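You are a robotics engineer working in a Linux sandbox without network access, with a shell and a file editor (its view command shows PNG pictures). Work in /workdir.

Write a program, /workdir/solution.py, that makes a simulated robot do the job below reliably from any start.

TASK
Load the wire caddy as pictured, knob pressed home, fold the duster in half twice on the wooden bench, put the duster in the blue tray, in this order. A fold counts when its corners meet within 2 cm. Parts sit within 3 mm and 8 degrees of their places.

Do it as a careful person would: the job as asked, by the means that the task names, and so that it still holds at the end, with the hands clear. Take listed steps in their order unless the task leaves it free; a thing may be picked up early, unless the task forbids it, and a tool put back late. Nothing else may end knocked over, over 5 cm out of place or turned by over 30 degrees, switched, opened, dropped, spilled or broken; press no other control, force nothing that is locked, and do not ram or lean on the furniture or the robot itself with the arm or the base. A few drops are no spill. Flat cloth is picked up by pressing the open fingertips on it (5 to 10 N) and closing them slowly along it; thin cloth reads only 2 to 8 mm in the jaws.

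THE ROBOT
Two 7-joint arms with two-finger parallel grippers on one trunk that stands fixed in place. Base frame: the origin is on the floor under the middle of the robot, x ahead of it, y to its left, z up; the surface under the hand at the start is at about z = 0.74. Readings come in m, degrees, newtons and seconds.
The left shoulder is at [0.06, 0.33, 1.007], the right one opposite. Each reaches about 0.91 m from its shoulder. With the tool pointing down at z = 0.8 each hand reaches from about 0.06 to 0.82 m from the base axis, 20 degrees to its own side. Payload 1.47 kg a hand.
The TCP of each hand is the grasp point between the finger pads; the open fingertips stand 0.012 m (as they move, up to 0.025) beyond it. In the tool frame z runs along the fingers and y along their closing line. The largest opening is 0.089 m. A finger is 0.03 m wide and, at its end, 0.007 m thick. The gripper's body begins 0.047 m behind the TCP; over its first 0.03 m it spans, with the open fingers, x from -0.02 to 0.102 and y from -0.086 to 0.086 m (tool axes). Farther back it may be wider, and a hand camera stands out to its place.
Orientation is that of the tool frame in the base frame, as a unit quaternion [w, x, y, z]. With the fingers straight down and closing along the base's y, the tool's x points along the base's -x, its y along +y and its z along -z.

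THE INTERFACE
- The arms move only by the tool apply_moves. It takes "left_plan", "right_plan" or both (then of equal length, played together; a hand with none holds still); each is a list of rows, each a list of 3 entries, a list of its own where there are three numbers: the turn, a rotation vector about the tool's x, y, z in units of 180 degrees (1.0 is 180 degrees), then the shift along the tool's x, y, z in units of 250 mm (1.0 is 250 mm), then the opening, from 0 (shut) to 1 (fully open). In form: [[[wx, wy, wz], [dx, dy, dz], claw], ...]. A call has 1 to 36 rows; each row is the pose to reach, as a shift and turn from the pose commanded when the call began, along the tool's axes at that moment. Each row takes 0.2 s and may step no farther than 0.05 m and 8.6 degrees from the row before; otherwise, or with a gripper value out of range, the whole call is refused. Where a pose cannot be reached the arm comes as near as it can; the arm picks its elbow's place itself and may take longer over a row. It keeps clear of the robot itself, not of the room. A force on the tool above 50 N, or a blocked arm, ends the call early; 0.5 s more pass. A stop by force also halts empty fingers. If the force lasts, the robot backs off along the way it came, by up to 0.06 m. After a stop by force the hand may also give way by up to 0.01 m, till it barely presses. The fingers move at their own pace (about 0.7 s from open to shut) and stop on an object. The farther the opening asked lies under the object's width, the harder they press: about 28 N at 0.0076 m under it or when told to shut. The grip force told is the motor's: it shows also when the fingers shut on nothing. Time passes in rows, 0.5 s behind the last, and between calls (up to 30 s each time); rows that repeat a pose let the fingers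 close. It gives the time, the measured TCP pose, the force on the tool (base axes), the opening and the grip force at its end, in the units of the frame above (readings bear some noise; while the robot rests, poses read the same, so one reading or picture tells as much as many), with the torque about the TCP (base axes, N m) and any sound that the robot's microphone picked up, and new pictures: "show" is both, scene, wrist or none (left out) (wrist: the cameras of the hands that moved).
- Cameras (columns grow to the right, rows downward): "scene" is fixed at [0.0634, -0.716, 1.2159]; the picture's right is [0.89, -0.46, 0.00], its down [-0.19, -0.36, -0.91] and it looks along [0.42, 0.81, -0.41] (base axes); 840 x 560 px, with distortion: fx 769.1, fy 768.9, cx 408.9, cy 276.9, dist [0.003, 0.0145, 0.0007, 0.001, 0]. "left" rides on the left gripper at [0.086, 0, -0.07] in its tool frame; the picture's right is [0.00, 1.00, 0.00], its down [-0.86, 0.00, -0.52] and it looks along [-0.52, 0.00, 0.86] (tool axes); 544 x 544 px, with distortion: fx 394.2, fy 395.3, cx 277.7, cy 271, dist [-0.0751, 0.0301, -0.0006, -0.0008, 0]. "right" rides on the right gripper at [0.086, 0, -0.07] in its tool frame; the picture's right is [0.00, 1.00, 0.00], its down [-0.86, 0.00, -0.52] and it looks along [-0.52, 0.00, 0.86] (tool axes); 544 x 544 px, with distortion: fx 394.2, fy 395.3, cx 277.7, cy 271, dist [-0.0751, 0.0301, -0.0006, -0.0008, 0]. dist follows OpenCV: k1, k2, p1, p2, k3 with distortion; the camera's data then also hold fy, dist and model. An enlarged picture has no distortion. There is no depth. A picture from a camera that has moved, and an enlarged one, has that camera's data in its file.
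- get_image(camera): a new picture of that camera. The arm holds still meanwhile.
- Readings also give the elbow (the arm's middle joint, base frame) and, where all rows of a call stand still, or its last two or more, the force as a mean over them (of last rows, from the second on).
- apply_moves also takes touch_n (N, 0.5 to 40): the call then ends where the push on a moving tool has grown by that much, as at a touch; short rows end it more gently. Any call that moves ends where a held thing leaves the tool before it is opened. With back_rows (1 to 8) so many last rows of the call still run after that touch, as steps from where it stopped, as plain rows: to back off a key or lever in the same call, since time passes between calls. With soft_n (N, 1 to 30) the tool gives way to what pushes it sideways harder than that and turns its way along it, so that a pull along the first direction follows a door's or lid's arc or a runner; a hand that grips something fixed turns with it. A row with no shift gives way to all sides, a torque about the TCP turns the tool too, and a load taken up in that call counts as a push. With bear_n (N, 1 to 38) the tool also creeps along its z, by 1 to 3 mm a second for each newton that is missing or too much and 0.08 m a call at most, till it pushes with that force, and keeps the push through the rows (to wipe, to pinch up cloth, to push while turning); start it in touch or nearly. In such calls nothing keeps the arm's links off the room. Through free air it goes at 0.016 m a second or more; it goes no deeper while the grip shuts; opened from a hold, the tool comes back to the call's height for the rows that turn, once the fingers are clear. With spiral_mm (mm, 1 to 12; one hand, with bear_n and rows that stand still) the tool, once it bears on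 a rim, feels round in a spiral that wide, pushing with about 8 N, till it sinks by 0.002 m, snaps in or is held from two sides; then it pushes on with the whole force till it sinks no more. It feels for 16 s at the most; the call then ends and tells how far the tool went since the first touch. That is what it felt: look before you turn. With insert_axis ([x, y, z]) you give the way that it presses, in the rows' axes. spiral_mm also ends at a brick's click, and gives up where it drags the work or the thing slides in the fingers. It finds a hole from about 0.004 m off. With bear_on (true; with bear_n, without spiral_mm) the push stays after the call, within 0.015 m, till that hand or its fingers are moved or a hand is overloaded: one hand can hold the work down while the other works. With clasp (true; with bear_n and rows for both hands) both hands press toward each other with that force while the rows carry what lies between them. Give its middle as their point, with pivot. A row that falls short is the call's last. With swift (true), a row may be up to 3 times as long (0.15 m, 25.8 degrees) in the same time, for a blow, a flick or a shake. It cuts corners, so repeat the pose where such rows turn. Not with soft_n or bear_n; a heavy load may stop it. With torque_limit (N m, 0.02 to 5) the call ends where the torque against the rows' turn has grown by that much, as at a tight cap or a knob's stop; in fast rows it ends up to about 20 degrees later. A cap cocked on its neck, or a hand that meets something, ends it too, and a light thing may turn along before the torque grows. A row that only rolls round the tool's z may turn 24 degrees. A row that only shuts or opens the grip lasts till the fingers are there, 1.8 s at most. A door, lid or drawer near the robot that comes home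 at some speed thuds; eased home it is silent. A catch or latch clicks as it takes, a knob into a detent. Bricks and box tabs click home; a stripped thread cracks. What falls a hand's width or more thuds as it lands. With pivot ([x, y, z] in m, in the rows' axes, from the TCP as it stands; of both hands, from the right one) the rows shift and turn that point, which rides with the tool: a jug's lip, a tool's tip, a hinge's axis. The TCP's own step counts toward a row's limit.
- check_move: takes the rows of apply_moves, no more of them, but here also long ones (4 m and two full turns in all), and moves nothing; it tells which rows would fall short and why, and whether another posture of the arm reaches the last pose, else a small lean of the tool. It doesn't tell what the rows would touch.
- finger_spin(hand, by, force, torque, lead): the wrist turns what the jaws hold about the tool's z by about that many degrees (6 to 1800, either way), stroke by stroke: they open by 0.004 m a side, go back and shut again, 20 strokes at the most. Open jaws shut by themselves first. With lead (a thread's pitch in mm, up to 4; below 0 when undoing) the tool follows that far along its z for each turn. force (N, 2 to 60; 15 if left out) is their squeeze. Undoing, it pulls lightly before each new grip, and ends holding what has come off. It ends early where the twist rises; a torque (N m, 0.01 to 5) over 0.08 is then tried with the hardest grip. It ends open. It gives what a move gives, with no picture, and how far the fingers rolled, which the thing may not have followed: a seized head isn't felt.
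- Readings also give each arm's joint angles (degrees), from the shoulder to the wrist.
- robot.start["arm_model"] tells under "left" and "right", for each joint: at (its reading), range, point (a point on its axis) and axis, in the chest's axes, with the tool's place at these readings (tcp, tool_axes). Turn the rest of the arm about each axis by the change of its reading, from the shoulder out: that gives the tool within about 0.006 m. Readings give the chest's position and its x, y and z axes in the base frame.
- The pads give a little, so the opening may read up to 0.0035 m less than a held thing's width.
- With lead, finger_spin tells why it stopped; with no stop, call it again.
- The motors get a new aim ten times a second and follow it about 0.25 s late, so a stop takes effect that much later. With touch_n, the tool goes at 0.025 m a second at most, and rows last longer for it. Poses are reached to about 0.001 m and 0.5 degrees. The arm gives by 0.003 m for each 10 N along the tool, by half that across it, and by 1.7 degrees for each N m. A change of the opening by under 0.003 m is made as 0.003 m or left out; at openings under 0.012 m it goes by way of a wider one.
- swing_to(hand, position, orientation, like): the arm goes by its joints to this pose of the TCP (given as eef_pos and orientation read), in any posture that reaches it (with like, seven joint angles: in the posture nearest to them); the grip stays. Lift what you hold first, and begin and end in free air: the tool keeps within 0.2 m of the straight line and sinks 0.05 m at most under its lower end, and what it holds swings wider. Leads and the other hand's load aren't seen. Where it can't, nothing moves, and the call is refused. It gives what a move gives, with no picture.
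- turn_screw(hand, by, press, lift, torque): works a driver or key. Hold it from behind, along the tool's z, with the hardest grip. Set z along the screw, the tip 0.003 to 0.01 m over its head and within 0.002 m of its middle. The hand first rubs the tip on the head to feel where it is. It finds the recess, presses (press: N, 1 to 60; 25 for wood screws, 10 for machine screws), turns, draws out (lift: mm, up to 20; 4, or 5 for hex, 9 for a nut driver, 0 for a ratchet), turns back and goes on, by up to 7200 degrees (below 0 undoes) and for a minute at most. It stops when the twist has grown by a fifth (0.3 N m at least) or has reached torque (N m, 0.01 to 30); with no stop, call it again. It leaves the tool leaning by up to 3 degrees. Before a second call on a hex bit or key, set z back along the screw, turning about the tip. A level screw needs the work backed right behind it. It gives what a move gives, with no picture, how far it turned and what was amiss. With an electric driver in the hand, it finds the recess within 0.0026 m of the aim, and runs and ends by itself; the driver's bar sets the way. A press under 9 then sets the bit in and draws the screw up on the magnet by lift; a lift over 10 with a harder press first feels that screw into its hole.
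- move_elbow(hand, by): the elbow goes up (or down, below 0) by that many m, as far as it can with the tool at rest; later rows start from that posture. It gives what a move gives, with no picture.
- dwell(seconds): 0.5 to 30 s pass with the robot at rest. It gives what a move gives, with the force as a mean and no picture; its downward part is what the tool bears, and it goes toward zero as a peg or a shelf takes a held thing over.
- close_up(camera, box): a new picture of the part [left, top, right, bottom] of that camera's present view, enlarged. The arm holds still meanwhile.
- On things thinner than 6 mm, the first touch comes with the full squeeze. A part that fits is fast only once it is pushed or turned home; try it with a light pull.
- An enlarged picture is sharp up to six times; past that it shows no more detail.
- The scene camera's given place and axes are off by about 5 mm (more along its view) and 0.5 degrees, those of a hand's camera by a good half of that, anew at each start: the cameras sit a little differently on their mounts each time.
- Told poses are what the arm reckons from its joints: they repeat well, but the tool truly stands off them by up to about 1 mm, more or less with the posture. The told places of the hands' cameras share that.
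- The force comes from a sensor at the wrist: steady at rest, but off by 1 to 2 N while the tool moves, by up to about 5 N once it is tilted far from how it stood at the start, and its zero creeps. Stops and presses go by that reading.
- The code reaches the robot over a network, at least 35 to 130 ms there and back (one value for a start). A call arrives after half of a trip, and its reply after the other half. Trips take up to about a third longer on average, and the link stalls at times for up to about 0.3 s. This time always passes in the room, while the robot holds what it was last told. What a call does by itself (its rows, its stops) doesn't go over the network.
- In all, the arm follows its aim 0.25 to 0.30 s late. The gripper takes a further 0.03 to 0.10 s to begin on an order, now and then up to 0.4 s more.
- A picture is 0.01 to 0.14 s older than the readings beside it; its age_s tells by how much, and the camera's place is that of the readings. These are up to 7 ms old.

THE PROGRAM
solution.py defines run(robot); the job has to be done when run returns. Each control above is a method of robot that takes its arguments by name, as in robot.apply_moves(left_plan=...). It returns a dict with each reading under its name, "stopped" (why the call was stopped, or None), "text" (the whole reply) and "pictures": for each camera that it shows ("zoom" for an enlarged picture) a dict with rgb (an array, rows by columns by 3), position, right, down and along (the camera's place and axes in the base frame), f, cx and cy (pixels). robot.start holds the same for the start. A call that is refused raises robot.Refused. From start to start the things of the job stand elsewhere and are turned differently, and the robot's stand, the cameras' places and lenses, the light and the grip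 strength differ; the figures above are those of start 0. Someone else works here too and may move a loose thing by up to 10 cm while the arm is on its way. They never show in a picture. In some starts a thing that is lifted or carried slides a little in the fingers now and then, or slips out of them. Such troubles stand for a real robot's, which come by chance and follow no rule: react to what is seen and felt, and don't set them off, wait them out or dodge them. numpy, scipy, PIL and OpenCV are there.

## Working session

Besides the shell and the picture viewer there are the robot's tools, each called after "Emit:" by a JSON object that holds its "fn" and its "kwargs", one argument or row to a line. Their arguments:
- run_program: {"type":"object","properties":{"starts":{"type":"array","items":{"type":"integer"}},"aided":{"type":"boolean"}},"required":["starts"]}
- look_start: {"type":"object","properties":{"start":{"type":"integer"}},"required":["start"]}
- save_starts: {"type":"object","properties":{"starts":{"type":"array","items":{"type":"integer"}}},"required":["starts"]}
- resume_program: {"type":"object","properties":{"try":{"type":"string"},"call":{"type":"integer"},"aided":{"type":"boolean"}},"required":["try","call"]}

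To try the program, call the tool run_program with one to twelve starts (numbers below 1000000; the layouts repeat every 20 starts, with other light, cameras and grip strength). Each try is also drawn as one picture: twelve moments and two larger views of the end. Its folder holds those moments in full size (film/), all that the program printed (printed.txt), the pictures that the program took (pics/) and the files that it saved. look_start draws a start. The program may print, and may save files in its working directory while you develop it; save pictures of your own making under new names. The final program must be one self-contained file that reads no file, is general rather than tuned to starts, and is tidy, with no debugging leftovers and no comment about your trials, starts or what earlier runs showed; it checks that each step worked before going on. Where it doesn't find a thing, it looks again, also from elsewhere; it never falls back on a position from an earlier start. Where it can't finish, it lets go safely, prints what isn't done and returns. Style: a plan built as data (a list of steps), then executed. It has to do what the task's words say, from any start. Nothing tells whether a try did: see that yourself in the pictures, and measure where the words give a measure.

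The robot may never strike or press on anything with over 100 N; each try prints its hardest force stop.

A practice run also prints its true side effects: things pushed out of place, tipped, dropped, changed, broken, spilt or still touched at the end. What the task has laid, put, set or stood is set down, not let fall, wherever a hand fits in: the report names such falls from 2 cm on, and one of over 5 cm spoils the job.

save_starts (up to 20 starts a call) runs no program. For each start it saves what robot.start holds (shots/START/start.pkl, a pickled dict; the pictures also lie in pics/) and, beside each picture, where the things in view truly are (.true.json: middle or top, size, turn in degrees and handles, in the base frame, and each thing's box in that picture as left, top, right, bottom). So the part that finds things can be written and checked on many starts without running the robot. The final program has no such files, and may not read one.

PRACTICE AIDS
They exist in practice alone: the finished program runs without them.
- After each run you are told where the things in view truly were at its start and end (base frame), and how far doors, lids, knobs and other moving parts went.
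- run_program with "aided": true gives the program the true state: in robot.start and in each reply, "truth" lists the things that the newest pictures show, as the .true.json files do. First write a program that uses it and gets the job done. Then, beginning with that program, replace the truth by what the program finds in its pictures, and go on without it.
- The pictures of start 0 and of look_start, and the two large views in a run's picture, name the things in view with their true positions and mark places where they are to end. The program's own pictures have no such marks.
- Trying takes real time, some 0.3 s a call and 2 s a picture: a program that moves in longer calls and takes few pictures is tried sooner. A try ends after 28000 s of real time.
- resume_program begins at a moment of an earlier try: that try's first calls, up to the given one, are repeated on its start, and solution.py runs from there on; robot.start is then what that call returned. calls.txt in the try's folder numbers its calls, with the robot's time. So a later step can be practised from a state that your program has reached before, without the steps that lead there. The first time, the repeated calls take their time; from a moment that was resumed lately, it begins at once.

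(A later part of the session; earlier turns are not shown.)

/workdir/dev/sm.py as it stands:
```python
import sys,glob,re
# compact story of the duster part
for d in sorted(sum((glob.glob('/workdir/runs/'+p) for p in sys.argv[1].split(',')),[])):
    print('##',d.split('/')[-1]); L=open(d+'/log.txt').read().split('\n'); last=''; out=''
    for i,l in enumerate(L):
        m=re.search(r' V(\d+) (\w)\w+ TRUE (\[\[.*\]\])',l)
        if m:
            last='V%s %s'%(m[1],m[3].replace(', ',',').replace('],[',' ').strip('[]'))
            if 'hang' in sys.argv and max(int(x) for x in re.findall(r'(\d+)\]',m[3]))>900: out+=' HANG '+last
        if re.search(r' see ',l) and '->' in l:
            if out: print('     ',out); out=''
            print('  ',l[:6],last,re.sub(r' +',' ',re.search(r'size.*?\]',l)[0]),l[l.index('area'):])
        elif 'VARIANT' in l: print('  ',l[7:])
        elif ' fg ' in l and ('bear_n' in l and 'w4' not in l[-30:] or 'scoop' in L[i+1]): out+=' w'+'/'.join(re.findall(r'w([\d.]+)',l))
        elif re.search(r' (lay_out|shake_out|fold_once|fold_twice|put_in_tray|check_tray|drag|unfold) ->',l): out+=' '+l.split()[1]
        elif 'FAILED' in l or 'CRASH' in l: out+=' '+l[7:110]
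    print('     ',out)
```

Emit:
{"fn": "run_program", "kwargs": {
  "starts": [80,81,83,84,85,86,88,89,92,96],
  "aided": true
}}

```text
start 80: the program ran to its end; ended at 200 s after 103 calls; force stops 0; side effects: none; picture: runs/020_start80/film.png
truly, at the start (base frame, m): wire reel middle [0.408, 0.529, 0.763], turned -90.0 degrees; wire reel middle [0.424, 0.344, 0.763], turned -171.0 degrees; wire reel middle [0.281, 0.517, 0.76], turned -162.0 degrees; wire reel middle [0.398, 0.469, 0.763], turned -6.0 degrees; wire reel middle [0.321, 0.338, 0.763], turned 103.0 degrees; wire reel middle [0.328, 0.445, 0.763], turned -90.0 degrees; top bar middle [0.469, 0.467, 0.758], turned -90.0 degrees; knob middle [0.355, 0.397, 0.759], turned -98.0 degrees; duster middle [0.46, 0.151, 0.758], its own corners [[0.4, 0.165, 0.743], [0.442, 0.083, 0.743], [0.553, 0.069, 0.743], [0.481, 0.3, 0.746]], 44% lying open; wooden bench top [0.645, 0.165, 0.74], turned -90.0 degrees; blue tray top [0.39, -0.197, 0.744], turned -88.0 degrees; wire caddy board middle [0.44, 0.445, 0.748], turned -90.0 degrees; wire caddy middle [0.545, 0.445, 0.793], turned -90.0 degrees; red plug middle [0.519, 0.626, 0.746], turned -1.0 degrees; wire caddy leaflet middle [0.725, 0.152, 0.873], turned -89.0 degrees; red plug middle [0.561, 0.626, 0.746], turned -179.0 degrees
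truly, at the end (base frame, m): wire reel middle [0.408, 0.529, 0.763], turned -90.0 degrees; wire reel middle [0.424, 0.344, 0.763], turned -171.0 degrees; wire reel middle [0.281, 0.517, 0.76], turned -162.0 degrees; wire reel middle [0.398, 0.469, 0.763], turned -6.0 degrees; wire reel middle [0.321, 0.338, 0.763], turned 103.0 degrees; wire reel middle [0.328, 0.445, 0.763], turned -90.0 degrees; top bar middle [0.469, 0.467, 0.758], turned -90.0 degrees; knob middle [0.355, 0.397, 0.759], turned -98.0 degrees; duster middle [0.384, -0.188, 0.757], its own corners [[0.326, -0.252, 0.765], [0.32, -0.24, 0.747], [0.324, -0.253, 0.749], [0.326, -0.265, 0.758]], 28% lying open; blue tray top [0.39, -0.197, 0.744], turned -88.0 degrees; wire caddy board middle [0.44, 0.445, 0.748], turned -90.0 degrees; wire caddy middle [0.545, 0.445, 0.793], turned -90.0 degrees; red plug middle [0.519, 0.626, 0.746], turned -1.0 degrees; red plug middle [0.561, 0.626, 0.746], turned -179.0 degrees; blue tray middle [0.39, -0.197, 0.752], turned -88.0 degrees; black plug middle [0.594, 0.626, 0.746], turned -1.0 degrees
The caddy is loaded, and the duster lies folded in the tray.

start 81: the program ran to its end; ended at 138 s after 73 calls; force stops 0; side effects: none; picture: runs/020_start81/film.png
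truly, at the start (base frame, m): wire reel middle [0.408, 0.429, 0.763], turned -90.0 degrees; wire reel middle [0.449, 0.491, 0.759], turned -2.0 degrees; wire reel middle [0.279, 0.463, 0.759], turned -16.0 degrees; wire reel middle [0.408, 0.345, 0.763], turned -90.0 degrees; wire reel middle [0.373, 0.247, 0.763], turned 178.0 degrees; wire reel middle [0.299, 0.364, 0.763], turned 95.0 degrees; top bar middle [0.469, 0.367, 0.758], turned -90.0 degrees; knob middle [0.365, 0.489, 0.75], turned 2.0 degrees; duster middle [0.46, 0.051, 0.758], its own corners [[0.4, 0.065, 0.743], [0.442, -0.017, 0.743], [0.553, -0.031, 0.743], [0.481, 0.2, 0.746]], 44% lying open; wooden bench top [0.645, 0.065, 0.74], turned -90.0 degrees; wire caddy board middle [0.44, 0.345, 0.748], turned -90.0 degrees; wire caddy middle [0.545, 0.345, 0.793], turned -90.0 degrees; wire caddy leaflet middle [0.707, 0.031, 0.873], turned -90.0 degrees; red plug middle [0.519, 0.526, 0.746], turned -1.0 degrees; red plug middle [0.561, 0.526, 0.746], turned -179.0 degrees; black plug middle [0.594, 0.526, 0.746], turned -1.0 degrees
truly, at the end (base frame, m): wire reel middle [0.408, 0.429, 0.763], turned -90.0 degrees; wire reel middle [0.449, 0.491, 0.759], turned -2.0 degrees; wire reel middle [0.279, 0.463, 0.759], turned -16.0 degrees; wire reel middle [0.408, 0.345, 0.763], turned -90.0 degrees; wire reel middle [0.373, 0.247, 0.763], turned 178.0 degrees; wire reel middle [0.299, 0.364, 0.763], turned 95.0 degrees; top bar middle [0.469, 0.367, 0.758], turned -90.0 degrees; knob middle [0.365, 0.489, 0.75], turned 2.0 degrees; duster middle [0.345, 0.092, 0.763], its own corners [[0.284, 0.082, 0.788], [0.28, 0.06, 0.772], [0.277, 0.065, 0.777], [0.279, 0.069, 0.787]], 17% lying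 open; wooden bench top [0.645, 0.065, 0.74], turned -90.0 degrees; blue tray top [0.398, -0.299, 0.744], turned -88.0 degrees; blue tray middle [0.398, -0.299, 0.752], turned -88.0 degrees
Stopped, because the first fold is not even. Not done: duster folded twice; again; duster in the tray; duster seen folded in the tray, hands clear.

start 83: the program ran to its end; ended at 142 s after 69 calls; force stops 0; side effects: none; picture: runs/020_start83/film.png
truly, at the start (base frame, m): wire reel middle [0.463, 0.492, 0.763], turned 175.0 degrees; wire reel middle [0.508, 0.311, 0.763], turned -90.0 degrees; wire reel middle [0.379, 0.516, 0.759], turned 121.0 degrees; wire reel middle [0.508, 0.395, 0.763], turned -90.0 degrees; wire reel middle [0.432, 0.283, 0.763], turned -178.0 degrees; wire reel middle [0.381, 0.372, 0.76], turned 90.0 degrees; top bar middle [0.569, 0.417, 0.758], turned -90.0 degrees; knob middle [0.381, 0.433, 0.75], turned -89.0 degrees; duster middle [0.56, 0.101, 0.758], its own corners [[0.5, 0.115, 0.743], [0.542, 0.033, 0.743], [0.653, 0.019, 0.743], [0.581, 0.25, 0.746]], 44% lying open; wooden bench top [0.745, 0.115, 0.74], turned -90.0 degrees; blue tray top [0.481, -0.267, 0.744], turned -93.0 degrees; wire caddy board middle [0.54, 0.395, 0.748], turned -90.0 degrees; wire caddy middle [0.645, 0.395, 0.793], turned -90.0 degrees; red plug middle [0.619, 0.576, 0.746], turned -1.0 degrees; red plug middle [0.661, 0.576, 0.746], turned -179.0 degrees; wire caddy leaflet middle [0.825, 0.081, 0.873], turned -87.0 degrees
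truly, at the end (base frame, m): wire reel middle [0.463, 0.492, 0.763], turned 175.0 degrees; wire reel middle [0.508, 0.311, 0.763], turned -90.0 degrees; wire reel middle [0.379, 0.516, 0.759], turned 121.0 degrees; wire reel middle [0.508, 0.395, 0.763], turned -90.0 degrees; wire reel middle [0.432, 0.283, 0.763], turned -178.0 degrees; wire reel middle [0.381, 0.372, 0.76], turned 90.0 degrees; top bar middle [0.569, 0.417, 0.758], turned -90.0 degrees; knob middle [0.381, 0.433, 0.75], turned -89.0 degrees; duster middle [0.448, 0.141, 0.753], its own corners [[0.389, 0.229, 0.744], [0.382, 0.165, 0.759], [0.384, 0.181, 0.755], [0.393, 0.229, 0.75]], 29% lying open; wooden bench top [0.745, 0.115, 0.74], turned -90.0 degrees; blue tray top [0.481, -0.267, 0.744], turned -93.0 degrees; blue tray middle [0.481, -0.267, 0.752], turned -93.0 degrees
Stopped, because the first fold is not even. Not done: duster folded twice; again; duster in the tray; duster seen folded in the tray, hands clear.

start 84: the program ran to its end; ended at 187 s after 99 calls; force stops 0; side effects: none; picture: runs/020_start84/film.png
truly, at the start (base frame, m): wire reel middle [0.436, 0.418, 0.763], turned -5.0 degrees; wire reel middle [0.477, 0.221, 0.763], turned -101.0 degrees; wire reel middle [0.347, 0.419, 0.763], turned 162.0 degrees; wire reel middle [0.458, 0.345, 0.763], turned -90.0 degrees; wire reel middle [0.354, 0.275, 0.763], turned 32.0 degrees; wire reel middle [0.378, 0.345, 0.763], turned -90.0 degrees; top bar middle [0.528, 0.438, 0.758], turned 96.0 degrees; knob middle [0.37, 0.19, 0.75], turned -174.0 degrees; duster middle [0.51, 0.051, 0.758], its own corners [[0.45, 0.065, 0.743], [0.492, -0.017, 0.743], [0.603, -0.031, 0.743], [0.531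, 0.2, 0.746]], 44% lying open; wooden bench top [0.695, 0.065, 0.74], turned -90.0 degrees; wire caddy board middle [0.49, 0.345, 0.748], turned -90.0 degrees; red plug middle [0.569, 0.526, 0.746], turned -1.0 degrees; wire caddy middle [0.595, 0.345, 0.793], turned -90.0 degrees; red plug middle [0.611, 0.526, 0.746], turned -179.0 degrees; black plug middle [0.644, 0.526, 0.746], turned -1.0 degrees; red lead middle [0.59, 0.608, 0.743]
truly, at the end (base frame, m): wire reel middle [0.436, 0.418, 0.763], turned -5.0 degrees; wire reel middle [0.477, 0.221, 0.763], turned -101.0 degrees; wire reel middle [0.347, 0.419, 0.763], turned 162.0 degrees; wire reel middle [0.458, 0.345, 0.763], turned -90.0 degrees; wire reel middle [0.354, 0.275, 0.763], turned 32.0 degrees; wire reel middle [0.378, 0.345, 0.763], turned -90.0 degrees; top bar middle [0.528, 0.438, 0.758], turned 96.0 degrees; knob middle [0.37, 0.19, 0.75], turned -174.0 degrees; duster middle [0.399, 0.084, 0.762], its own corners [[0.336, 0.083, 0.785], [0.339, 0.046, 0.773], [0.334, 0.051, 0.776], [0.335, 0.059, 0.786]], 18% lying open; wooden bench top [0.695, 0.065, 0.74], turned -90.0 degrees; blue tray top [0.434, -0.298, 0.744], turned -89.0 degrees; blue tray middle [0.434, -0.298, 0.752], turned -89.0 degrees
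Stopped, because the first fold is not even. Not done: duster folded twice; again; duster in the tray; duster seen folded in the tray, hands clear.

start 85: the program ran to its end; ended at 206 s after 103 calls; force stops 0; side effects: none; picture: runs/020_start85/film.png
truly, at the start (base frame, m): wire reel middle [0.489, 0.395, 0.763], turned -171.0 degrees; wire reel middle [0.508, 0.211, 0.763], turned -90.0 degrees; wire reel middle [0.404, 0.44, 0.76], turned -73.0 degrees; wire reel middle [0.498, 0.294, 0.763], turned 123.0 degrees; wire reel middle [0.415, 0.181, 0.763], turned -24.0 degrees; wire reel middle [0.409, 0.292, 0.763], turned -76.0 degrees; top bar middle [0.569, 0.317, 0.758], turned -90.0 degrees; knob middle [0.534, 0.151, 0.748], turned -110.0 degrees; duster middle [0.56, 0.001, 0.758], its own corners [[0.5, 0.015, 0.743], [0.542, -0.067, 0.743], [0.654, -0.081, 0.743], [0.581, 0.15, 0.746]], 44% lying open; wooden bench top [0.745, 0.015, 0.74], turned -90.0 degrees; blue tray top [0.494, -0.341, 0.744], turned -97.0 degrees; wire caddy board middle [0.54, 0.295, 0.748], turned -90.0 degrees; blue tray middle [0.494, -0.341, 0.752], turned -97.0 degrees; wire caddy leaflet middle [0.821, 0.002, 0.873], turned -91.0 degrees; wire caddy middle [0.645, 0.295, 0.793], turned -90.0 degrees
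truly, at the end (base frame, m): wire reel middle [0.489, 0.395, 0.763], turned -171.0 degrees; wire reel middle [0.508, 0.211, 0.763], turned -90.0 degrees; wire reel middle [0.404, 0.44, 0.76], turned -73.0 degrees; wire reel middle [0.498, 0.294, 0.763], turned 123.0 degrees; wire reel middle [0.415, 0.181, 0.763], turned -24.0 degrees; wire reel middle [0.409, 0.292, 0.763], turned -76.0 degrees; top bar middle [0.569, 0.317, 0.758], turned -90.0 degrees; knob middle [0.534, 0.151, 0.748], turned -110.0 degrees; duster middle [0.491, -0.328, 0.757], its own corners [[0.419, -0.382, 0.77], [0.419, -0.372, 0.748], [0.425, -0.384, 0.752], [0.421, -0.393, 0.762]], 27% lying open; wooden bench top [0.745, 0.015, 0.74], turned -90.0 degrees; blue tray top [0.494, -0.341, 0.744], turned -97.0 degrees; blue tray middle [0.494, -0.341, 0.752], turned -97.0 degrees; wire caddy board middle [0.54, 0.295, 0.748], turned -90.0 degrees; red plug middle [0.619, 0.476, 0.746], turned -1.0 degrees; red lead middle [0.64, 0.558, 0.743]; red plug middle [0.661, 0.476, 0.746], turned -179.0 degrees
The caddy is loaded, and the duster lies folded in the tray.

start 86: the program ran to its end; ended at 204 s after 111 calls; force stops 0; side effects: none; picture: runs/020_start86/film.png
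truly, at the start (base frame, m): wire reel middle [0.408, 0.529, 0.763], turned -90.0 degrees; wire reel middle [0.432, 0.345, 0.763], turned -145.0 degrees; wire reel middle [0.343, 0.588, 0.76], turned -42.0 degrees; wire reel middle [0.408, 0.445, 0.763], turned -90.0 degrees; wire reel middle [0.299, 0.357, 0.763], turned 57.0 degrees; wire reel middle [0.317, 0.469, 0.763], turned -100.0 degrees; top bar middle [0.469, 0.467, 0.758], turned -90.0 degrees; knob middle [0.522, 0.316, 0.759], turned 46.0 degrees; duster middle [0.46, 0.151, 0.758], its own corners [[0.4, 0.165, 0.743], [0.442, 0.083, 0.743], [0.553, 0.069, 0.743], [0.481, 0.3, 0.746]], 44% lying open; wooden bench top [0.645, 0.165, 0.74], turned -90.0 degrees; blue tray top [0.383, -0.193, 0.744], turned -92.0 degrees; blue tray middle [0.383, -0.193, 0.752], turned -92.0 degrees; wire caddy leaflet middle [0.716, 0.169, 0.873], turned -93.0 degrees; wire caddy board middle [0.44, 0.445, 0.748], turned -90.0 degrees; wire caddy middle [0.545, 0.445, 0.793], turned -90.0 degrees; red plug middle [0.519, 0.626, 0.746], turned -1.0 degrees
truly, at the end (base frame, m): wire reel middle [0.408, 0.529, 0.763], turned -90.0 degrees; wire reel middle [0.432, 0.345, 0.763], turned -145.0 degrees; wire reel middle [0.343, 0.588, 0.76], turned -42.0 degrees; wire reel middle [0.408, 0.445, 0.763], turned -90.0 degrees; wire reel middle [0.299, 0.357, 0.763], turned 57.0 degrees; wire reel middle [0.317, 0.469, 0.763], turned -100.0 degrees; top bar middle [0.469, 0.467, 0.758], turned -90.0 degrees; knob middle [0.522, 0.316, 0.759], turned 46.0 degrees; duster middle [0.378, -0.186, 0.756], its own corners [[0.315, -0.239, 0.766], [0.312, -0.242, 0.747], [0.315, -0.249, 0.751], [0.314, -0.255, 0.759]],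 27% lying open; wooden bench top [0.645, 0.165, 0.74], turned -90.0 degrees; blue tray top [0.383, -0.193, 0.744], turned -92.0 degrees; wire caddy board middle [0.44, 0.445, 0.748], turned -90.0 degrees; wire caddy middle [0.545, 0.445, 0.793], turned -90.0 degrees; red plug middle [0.519, 0.626, 0.746], turned -1.0 degrees; red plug middle [0.561, 0.626, 0.746], turned -179.0 degrees; blue tray middle [0.383, -0.193, 0.752], turned -92.0 degrees
The caddy is loaded, and the duster lies folded in the tray.

start 88: the program ran to its end; ended at 176 s after 82 calls; force stops 0; side effects: none; picture: runs/020_start88/film.png
truly, at the start (base frame, m): wire reel middle [0.434, 0.523, 0.763], turned 167.0 degrees; wire reel middle [0.458, 0.361, 0.763], turned -90.0 degrees; wire reel middle [0.361, 0.521, 0.763], turned -57.0 degrees; wire reel middle [0.417, 0.437, 0.763], turned 59.0 degrees; wire reel middle [0.351, 0.323, 0.763], turned -3.0 degrees; wire reel middle [0.346, 0.447, 0.763], turned 24.0 degrees; top bar middle [0.519, 0.467, 0.758], turned -90.0 degrees; knob middle [0.499, 0.3, 0.75], turned 0.0 degrees; duster middle [0.51, 0.151, 0.758], its own corners [[0.45, 0.165, 0.743], [0.492, 0.083, 0.743], [0.603, 0.069, 0.743], [0.531, 0.3, 0.746]], 44% lying open; wooden bench top [0.695, 0.165, 0.74], turned -90.0 degrees; wire caddy leaflet middle [0.756, 0.179, 0.873], turned -89.0 degrees; wire caddy board middle [0.49, 0.445, 0.748], turned -90.0 degrees; blue tray middle [0.442, -0.215, 0.752], turned -101.0 degrees; wire caddy middle [0.595, 0.445, 0.793], turned -90.0 degrees; red plug middle [0.569, 0.626, 0.746], turned -1.0 degrees
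truly, at the end (base frame, m): wire reel middle [0.434, 0.523, 0.763], turned 167.0 degrees; wire reel middle [0.458, 0.361, 0.763], turned -90.0 degrees; wire reel middle [0.361, 0.521, 0.763], turned -57.0 degrees; wire reel middle [0.417, 0.437, 0.763], turned 59.0 degrees; wire reel middle [0.351, 0.323, 0.763], turned -3.0 degrees; wire reel middle [0.346, 0.447, 0.763], turned 24.0 degrees; top bar middle [0.519, 0.467, 0.758], turned -90.0 degrees; knob middle [0.499, 0.3, 0.75], turned 0.0 degrees; duster middle [0.403, 0.176, 0.76], its own corners [[0.335, 0.182, 0.782], [0.345, 0.137, 0.774], [0.339, 0.143, 0.778], [0.341, 0.153, 0.788]], 19% lying open; wooden bench top [0.695, 0.165, 0.74], turned -90.0 degrees; blue tray top [0.442, -0.215, 0.744], turned -101.0 degrees; blue tray middle [0.442, -0.215, 0.752], turned -101.0 degrees
Stopped, because the first fold is not even. Not done: duster folded twice; again; duster in the tray; duster seen folded in the tray, hands clear.

start 89: the program ran to its end; ended at 138 s after 67 calls; force stops 0; side effects: none; picture: runs/020_start89/film.png
truly, at the start (base frame, m): wire reel middle [0.437, 0.402, 0.763], turned -177.0 degrees; wire reel middle [0.458, 0.211, 0.763], turned -90.0 degrees; wire reel middle [0.366, 0.177, 0.763], turned 5.0 degrees; wire reel middle [0.458, 0.295, 0.763], turned -90.0 degrees; wire reel middle [0.523, 0.179, 0.763], turned 102.0 degrees; wire reel middle [0.33, 0.297, 0.76], turned 25.0 degrees; top bar middle [0.519, 0.317, 0.758], turned -90.0 degrees; knob middle [0.505, 0.422, 0.759], turned 176.0 degrees; duster middle [0.51, 0.001, 0.758], its own corners [[0.45, 0.015, 0.743], [0.492, -0.067, 0.743], [0.604, -0.081, 0.743], [0.531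, 0.15, 0.746]], 44% lying open; wooden bench top [0.695, 0.015, 0.74], turned -90.0 degrees; wire caddy board middle [0.49, 0.295, 0.748], turned -90.0 degrees; red plug middle [0.569, 0.476, 0.746], turned -1.0 degrees; wire caddy middle [0.595, 0.295, 0.793], turned -90.0 degrees; red plug middle [0.611, 0.476, 0.746], turned -179.0 degrees; black plug middle [0.644, 0.476, 0.746], turned -1.0 degrees; red lead middle [0.59, 0.558, 0.743]
truly, at the end (base frame, m): wire reel middle [0.437, 0.402, 0.763], turned -177.0 degrees; wire reel middle [0.458, 0.211, 0.763], turned -90.0 degrees; wire reel middle [0.366, 0.177, 0.763], turned 5.0 degrees; wire reel middle [0.458, 0.295, 0.763], turned -90.0 degrees; wire reel middle [0.523, 0.179, 0.763], turned 102.0 degrees; top bar middle [0.519, 0.317, 0.758], turned -90.0 degrees; knob middle [0.505, 0.422, 0.759], turned 176.0 degrees; duster middle [0.396, -0.073, 0.755], its own corners [[0.336, -0.031, 0.774], [0.336, -0.152, 0.744], [0.332, -0.152, 0.75], [0.333, -0.084, 0.796]], 27% lying open; wooden bench top [0.695, 0.015, 0.74], turned -90.0 degrees; blue tray top [0.436, -0.347, 0.744], turned -90.0 degrees; blue tray middle [0.436, -0.347, 0.752], turned -90.0 degrees; wire caddy leaflet middle [0.773, -0.009, 0.873], turned -90.0 degrees; wire caddy board middle [0.49, 0.295, 0.748], turned -90.0 degrees
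Stopped, because the duster is not in the fingers. Not done: duster folded twice; again; duster in the tray; duster seen folded in the tray, hands clear.

start 92: the program ran to its end; ended at 139 s after 69 calls; force stops 0; side effects: none; picture: runs/020_start92/film.png
truly, at the start (base frame, m): wire reel middle [0.508, 0.479, 0.763], turned -90.0 degrees; wire reel middle [0.505, 0.331, 0.763], turned 25.0 degrees; wire reel middle [0.421, 0.525, 0.763], turned -60.0 degrees; wire reel middle [0.508, 0.395, 0.763], turned -90.0 degrees; wire reel middle [0.428, 0.311, 0.763], turned -90.0 degrees; wire reel middle [0.428, 0.395, 0.763], turned -90.0 degrees; top bar middle [0.569, 0.417, 0.758], turned -90.0 degrees; knob middle [0.365, 0.27, 0.75], turned 87.0 degrees; duster middle [0.56, 0.101, 0.758], its own corners [[0.5, 0.115, 0.743], [0.542, 0.033, 0.743], [0.653, 0.019, 0.743], [0.581, 0.25, 0.746]], 44% lying open; wooden bench top [0.745, 0.115, 0.74], turned -90.0 degrees; blue tray top [0.489, -0.25, 0.744], turned -94.0 degrees; wire caddy board middle [0.54, 0.395, 0.748], turned -90.0 degrees; wire caddy middle [0.645, 0.395, 0.793], turned -90.0 degrees; red plug middle [0.619, 0.576, 0.746], turned -1.0 degrees; red plug middle [0.661, 0.576, 0.746], turned -179.0 degrees; black plug middle [0.694, 0.576, 0.746], turned -1.0 degrees
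truly, at the end (base frame, m): wire reel middle [0.508, 0.479, 0.763], turned -90.0 degrees; wire reel middle [0.505, 0.331, 0.763], turned 25.0 degrees; wire reel middle [0.421, 0.525, 0.763], turned -60.0 degrees; wire reel middle [0.508, 0.395, 0.763], turned -90.0 degrees; wire reel middle [0.428, 0.311, 0.763], turned -90.0 degrees; wire reel middle [0.428, 0.395, 0.763], turned -90.0 degrees; top bar middle [0.569, 0.417, 0.758], turned -90.0 degrees; knob middle [0.365, 0.27, 0.75], turned 87.0 degrees; duster middle [0.443, 0.154, 0.761], its own corners [[0.379, 0.147, 0.788], [0.381, 0.124, 0.77], [0.378, 0.128, 0.775], [0.379, 0.13, 0.781]], 18% lying open; wooden bench top [0.745, 0.115, 0.74], turned -90.0 degrees; blue tray top [0.489, -0.25, 0.744], turned -94.0 degrees; blue tray middle [0.489, -0.25, 0.752], turned -94.0 degrees
Stopped, because the first fold is not even. Not done: duster folded twice; again; duster in the tray; duster seen folded in the tray, hands clear.

start 96: the program ran to its end; ended at 134 s after 69 calls; force stops 0; side effects: none; picture: runs/020_start96/film.png
truly, at the start (base frame, m): wire reel middle [0.413, 0.399, 0.763], turned 27.0 degrees; wire reel middle [0.408, 0.211, 0.763], turned -90.0 degrees; wire reel middle [0.296, 0.421, 0.763], turned 31.0 degrees; wire reel middle [0.408, 0.295, 0.763], turned -90.0 degrees; wire reel middle [0.299, 0.178, 0.763], turned 179.0 degrees; wire reel middle [0.304, 0.275, 0.763], turned 57.0 degrees; top bar middle [0.469, 0.317, 0.758], turned -90.0 degrees; knob middle [0.469, 0.187, 0.759], turned -90.0 degrees; duster middle [0.46, 0.001, 0.758], its own corners [[0.4, 0.015, 0.743], [0.442, -0.067, 0.743], [0.553, -0.081, 0.743], [0.481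, 0.15, 0.746]], 44% lying open; wooden bench top [0.645, 0.015, 0.74], turned -90.0 degrees; blue tray top [0.404, -0.377, 0.744], turned -90.0 degrees; red plug middle [0.519, 0.476, 0.746], turned -1.0 degrees; wire caddy board middle [0.44, 0.295, 0.748], turned -90.0 degrees; red plug middle [0.561, 0.476, 0.746], turned -179.0 degrees; wire caddy middle [0.545, 0.295, 0.793], turned -90.0 degrees; black plug middle [0.594, 0.476, 0.746], turned -1.0 degrees
truly, at the end (base frame, m): wire reel middle [0.413, 0.399, 0.763], turned 27.0 degrees; wire reel middle [0.408, 0.211, 0.763], turned -90.0 degrees; wire reel middle [0.296, 0.421, 0.763], turned 31.0 degrees; wire reel middle [0.408, 0.295, 0.763], turned -90.0 degrees; wire reel middle [0.299, 0.178, 0.763], turned 179.0 degrees; wire reel middle [0.304, 0.275, 0.763], turned 57.0 degrees; top bar middle [0.469, 0.317, 0.758], turned -90.0 degrees; knob middle [0.469, 0.187, 0.759], turned -90.0 degrees; duster middle [0.348, -0.036, 0.749], its own corners [[0.281, 0.032, 0.767], [0.289, -0.16, 0.746], [0.289, -0.159, 0.752], [0.287, 0.001, 0.758]], 42% lying open; wooden bench top [0.645, 0.015, 0.74], turned -90.0 degrees; blue tray top [0.404, -0.377, 0.744], turned -90.0 degrees; blue tray middle [0.404, -0.377, 0.752], turned -90.0 degrees
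Stopped, because the first fold is not even. Not done: duster folded twice; again; duster in the tray; duster seen folded in the tray, hands clear.
```

```bash
cd /workdir/dev; python3 sm.py '020*' | grep -v "area 0.07" | cut -c1-150
```

```text
## 020_start80
   VARIANT {'bite': 0.046}
     23.8 V7 400,165,743 442,83,743 553,69,743 481,300,746 size [191. 243.] area 0.0319 cr 0.095
       w5.2/7.5 lay_out
       fold_once
     95.6 V16 287,250,746 290,-16,744 288,-19,751 283,242,751 size [139. 273.] area 0.0367 cr 0.000
       w59.2 w9.6 fold_twice
    118.5 V19 293,-15,765 290,-14,743 288,-18,749 292,-27,761 size [140. 148.] area 0.0193 cr 0.000
       w8.7 unfold
    137.3 V21 277,262,743 289,-2,745 289,-6,750 273,259,748 size [139. 273.] area 0.0363 cr 0.000
       w58.0 w9.6 fold_twice
    162.2 V24 295,-1,764 289,-1,743 289,-5,748 293,-15,761 size [138. 145.] area 0.0187 cr 0.000
       w54.8 w14.8 put_in_tray check_tray
## 020_start81
   VARIANT {'bite': 0.046}
     22.8 V7 400,65,743 442,-17,743 553,-31,743 481,200,746 size [191. 244.] area 0.0319 cr 0.099
       w8.4/6.8 lay_out
       fold_once
     93.4 V18 285,146,746 294,-120,746 294,-124,751 277,133,749 size [141. 278.] area 0.0371 cr 0.000
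       w57.2 w10.0 fold_twice
    116.5 V23 302,-112,763 293,-114,744 292,-118,750 294,-119,762 size [141. 142.] area 0.0189 cr 0.000
       w13.6 unfold
    138.1 V25 284,82,788 280,60,772 277,65,777 279,69,787 size [145. 99.] area 0.0125 cr 0.125
       !! FAILED Undone('the first fold is not even')
## 020_start83
   VARIANT {'bite': 0.046}
     25.3 V7 500,115,743 542,33,743 653,19,743 581,250,746 size [190. 243.] area 0.0319 cr 0.100
       w6.0/7.2 lay_out
       fold_once
     97.1 V16 387,192,745 391,-74,744 386,-74,749 386,186,751 size [139. 272.] area 0.0364 cr 0.000
       w57.2 w8.4 fold_twice
    121.2 V19 384,-75,764 385,-71,743 380,-71,748 383,-88,758 size [140. 146.] area 0.0194 cr 0.000
       w13.6 unfold
    142.4 V21 389,229,744 382,165,759 384,181,755 393,229,750 size [140. 164.] area 0.0209 cr 0.067
       !! FAILED Undone('the first fold is not even')
## 020_start84
   VARIANT {'bite': 0.039}
     25.0 V9 450,65,743 492,-17,743 603,-31,743 531,200,746 size [190. 243.] area 0.0317 cr 0.091
       w6.7/6.7 lay_out
       lay_out
       w6.4/7.3 fold_once
    137.1 V31 339,146,745 349,-121,745 347,-123,751 334,137,754 size [139. 274.] area 0.0369 cr 0.000
       w50.4 w7.3 fold_twice
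    165.6 V38 352,-114,762 349,-120,744 347,-122,750 348,-126,757 size [139. 144.] area 0.0190 cr 0.000
       w12.0 unfold
    186.7 V41 336,83,785 339,46,773 334,51,776 335,59,786 size [144. 105.] area 0.0129 cr 0.143
       !! FAILED Undone('the first fold is not even')
## 020_start85
   VARIANT {'bite': 0.046}
     27.1 V7 500,15,743 542,-67,743 654,-81,743 581,150,746 size [191. 244.] area 0.0320 cr 0.105
       w6.9/7.6 lay_out
       w6.9/6.3 fold_once
     99.9 V16 390,108,745 391,-157,747 393,-161,751 387,99,750 size [138. 275.] area 0.0361 cr 0.000
       w57.8 w8.3 fold_twice
    123.0 V19 396,-152,765 389,-152,744 391,-157,749 394,-167,762 size [138. 146.] area 0.0191 cr 0.000
       w8.9 unfold
    143.6 V21 379,119,743 388,-145,747 391,-149,751 376,118,748 size [137. 274.] area 0.0364 cr 0.000
       w58.1 w8.9 fold_twice
    168.1 V24 392,-145,766 387,-141,743 390,-145,748 393,-159,759 size [139. 145.] area 0.0186 cr 0.000
       w54.8 w8.9 put_in_tray check_tray
## 020_start86
   VARIANT {'bite': 0.046}
     26.1 V7 400,165,743 442,83,743 553,69,743 481,300,746 size [190. 243.] area 0.0317 cr 0.093
       w8.4/7.5 lay_out
       w6.3/6.0 fold_once
     99.3 V18 286,253,745 291,-13,745 291,-17,751 281,244,750 size [139. 273.] area 0.0364 cr 0.000
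       w58.5 w8.1 fold_twice
    122.7 V24 294,-9,762 285,-2,743 285,-5,748 289,-19,758 size [140. 146.] area 0.0190 cr 0.000
       w8.7 unfold
    141.1 V27 276,274,745 286,9,745 286,5,750 272,270,748 size [139. 271.] area 0.0362 cr 0.000
       w57.9 w8.4 fold_twice
    164.8 V32 293,13,763 286,10,743 286,6,749 290,-3,760 size [137. 145.] area 0.0186 cr 0.000
       w54.0 w13.2 put_in_tray check_tray
## 020_start88
   VARIANT {'bite': 0.046}
     23.9 V7 450,165,743 492,83,743 603,69,743 531,300,746 size [190. 243.] area 0.0318 cr 0.098
       w7.2/6.0 lay_out
     62.7 V10 337,231,750 392,6,744 604,-26,744 602,232,745 size [273. 265.] area 0.0672 cr 0.000
       lay_out
       w4.8/6.0 fold_once
    132.6 V19 339,234,746 347,-33,745 344,-32,750 336,229,752 size [139. 272.] area 0.0366 cr 0.000
       w58.0 w7.6 fold_twice
    155.9 V22 346,-11,762 349,-22,744 346,-22,749 347,-28,759 size [138. 145.] area 0.0188 cr 0.000
       w11.2 unfold
    176.3 V24 335,182,782 345,137,774 339,143,778 341,153,788 size [145. 110.] area 0.0137 cr 0.225
       !! FAILED Undone('the first fold is not even')
## 020_start89
   VARIANT {'bite': 0.039}
     26.6 V7 450,15,743 492,-67,743 604,-81,743 531,150,746 size [191. 242.] area 0.0318 cr 0.096
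       lay_out
       fold_once
     97.5 V16 339,98,745 340,-169,745 336,-168,751 334,92,752 size [139. 271.] area 0.0365 cr 0.000
       w50.4 w9.2 !! FAILED Setback('the left hand does not reach [ 0.39 -0.14  0.79]')
    120.9 V19 339,-56,774 340,-169,744 336,-168,750 334,-82,796 size [149. 141.] area 0.0193 cr 0.126
       w0.0 !! FAILED Setback('the duster is not in the fingers')
## 020_start92
   VARIANT {'bite': 0.039}
     25.1 V7 500,115,743 542,33,743 653,19,743 581,250,746 size [191. 244.] area 0.0319 cr 0.099
       lay_out
       w6.7/5.5 fold_once
     94.9 V16 389,206,746 388,-61,745 387,-64,752 388,197,754 size [138. 275.] area 0.0366 cr 0.000
       w50.4 w10.1 fold_twice
    117.7 V19 384,-49,763 387,-57,743 386,-60,748 385,-59,754 size [140. 141.] area 0.0191 cr 0.000
       w14.4 unfold
    138.4 V21 379,147,788 381,124,770 378,128,775 379,130,781 size [144. 98.] area 0.0131 cr 0.205
       !! FAILED Undone('the first fold is not even')
## 020_start96
   VARIANT {'bite': 0.046}
     23.5 V7 400,15,743 442,-67,743 553,-81,743 481,150,746 size [192. 244.] area 0.0323 cr 0.093
       w7.1/7.1 lay_out
       fold_once
     91.7 V16 289,87,743 294,-181,747 293,-180,753 287,80,748 size [139. 272.] area 0.0363 cr 0.000
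       w58.0 w8.4 fold_twice
    115.4 V19 295,-175,764 289,-174,745 288,-173,750 293,-187,759 size [141. 145.] area 0.0193 cr 0.000
       w8.7 unfold
    134.2 V21 281,32,767 289,-160,746 289,-159,752 287,1,758 size [141. 231.] area 0.0302 cr 0.036
       !! FAILED Undone('the first fold is not even')
```

```bash
cd /workdir/dev; ls; wc -l src/*.py; cat build.py; cat x_m2.py
```

```text
ba.pkl
ba.py
build.py
cs.py
data.py
exp.py
exp_fold2.py
exp_fold2b.py
fing.pkl
fingers_fit.py
fingers_fit2.py
hook.py
lg.py
lib0.py
pk.py
pv.py
sm.py
sol.py
src
src_016
t1.py
t10.py
t11.py
t12.py
t13.py
t14.py
t15.py
t2.py
t3.py
t4.py
t5.py
t6.py
t7.py
t8.py
t9.py
v0.py
vw.py
x_f2.py
x_m1.py
x_m2.py
x_m3.py
x_scoop.py
  151 src/10_geometry.py
  308 src/20_view.py
  195 src/30_find.py
  179 src/40_rig.py
  337 src/50_caddy.py
  524 src/60_duster.py
   60 src/70_run.py
 1754 total
import glob,sys
src=''.join(open(f).read() for f in sorted(glob.glob('/workdir/dev/src/*.py'))).rstrip()+'\n'
open('/workdir/dev/sol.py','w').write(src)
if __name__=='__main__' and len(sys.argv)>1 and sys.argv[1] in('dev','final'):
    extra=''.join('\n'+a+'\n' for a in sys.argv[2:])
    open('/workdir/solution.py','w').write(src+(open('/workdir/dev/hook.py').read()+extra if sys.argv[1]=='dev' else ''))
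ROUNDS=4
def note(self):
    c=self.see(3); c.is_block(QUARTER)
def vary(self):
    global TWO_LAYERS
    k=int(self.rig.mounts['left'].at[0]*1e6)%len(VARS); TWO_LAYERS=TWO_LAYERS._replace(**VARS[k]); _log('VARIANT',str(VARS[k]))
Folder.note=note; Folder.vary=vary
one=lambda s,n=2: s._replace(attempts=n)
PLAN=PLAN[:1]+[Step('vary','folder','vary',(),1)]+[one(s) for s in PLAN[10:13]]+[Step('again','folder','fold_twice',(),1)]+[one(s,1) for s in PLAN[13:]]
```

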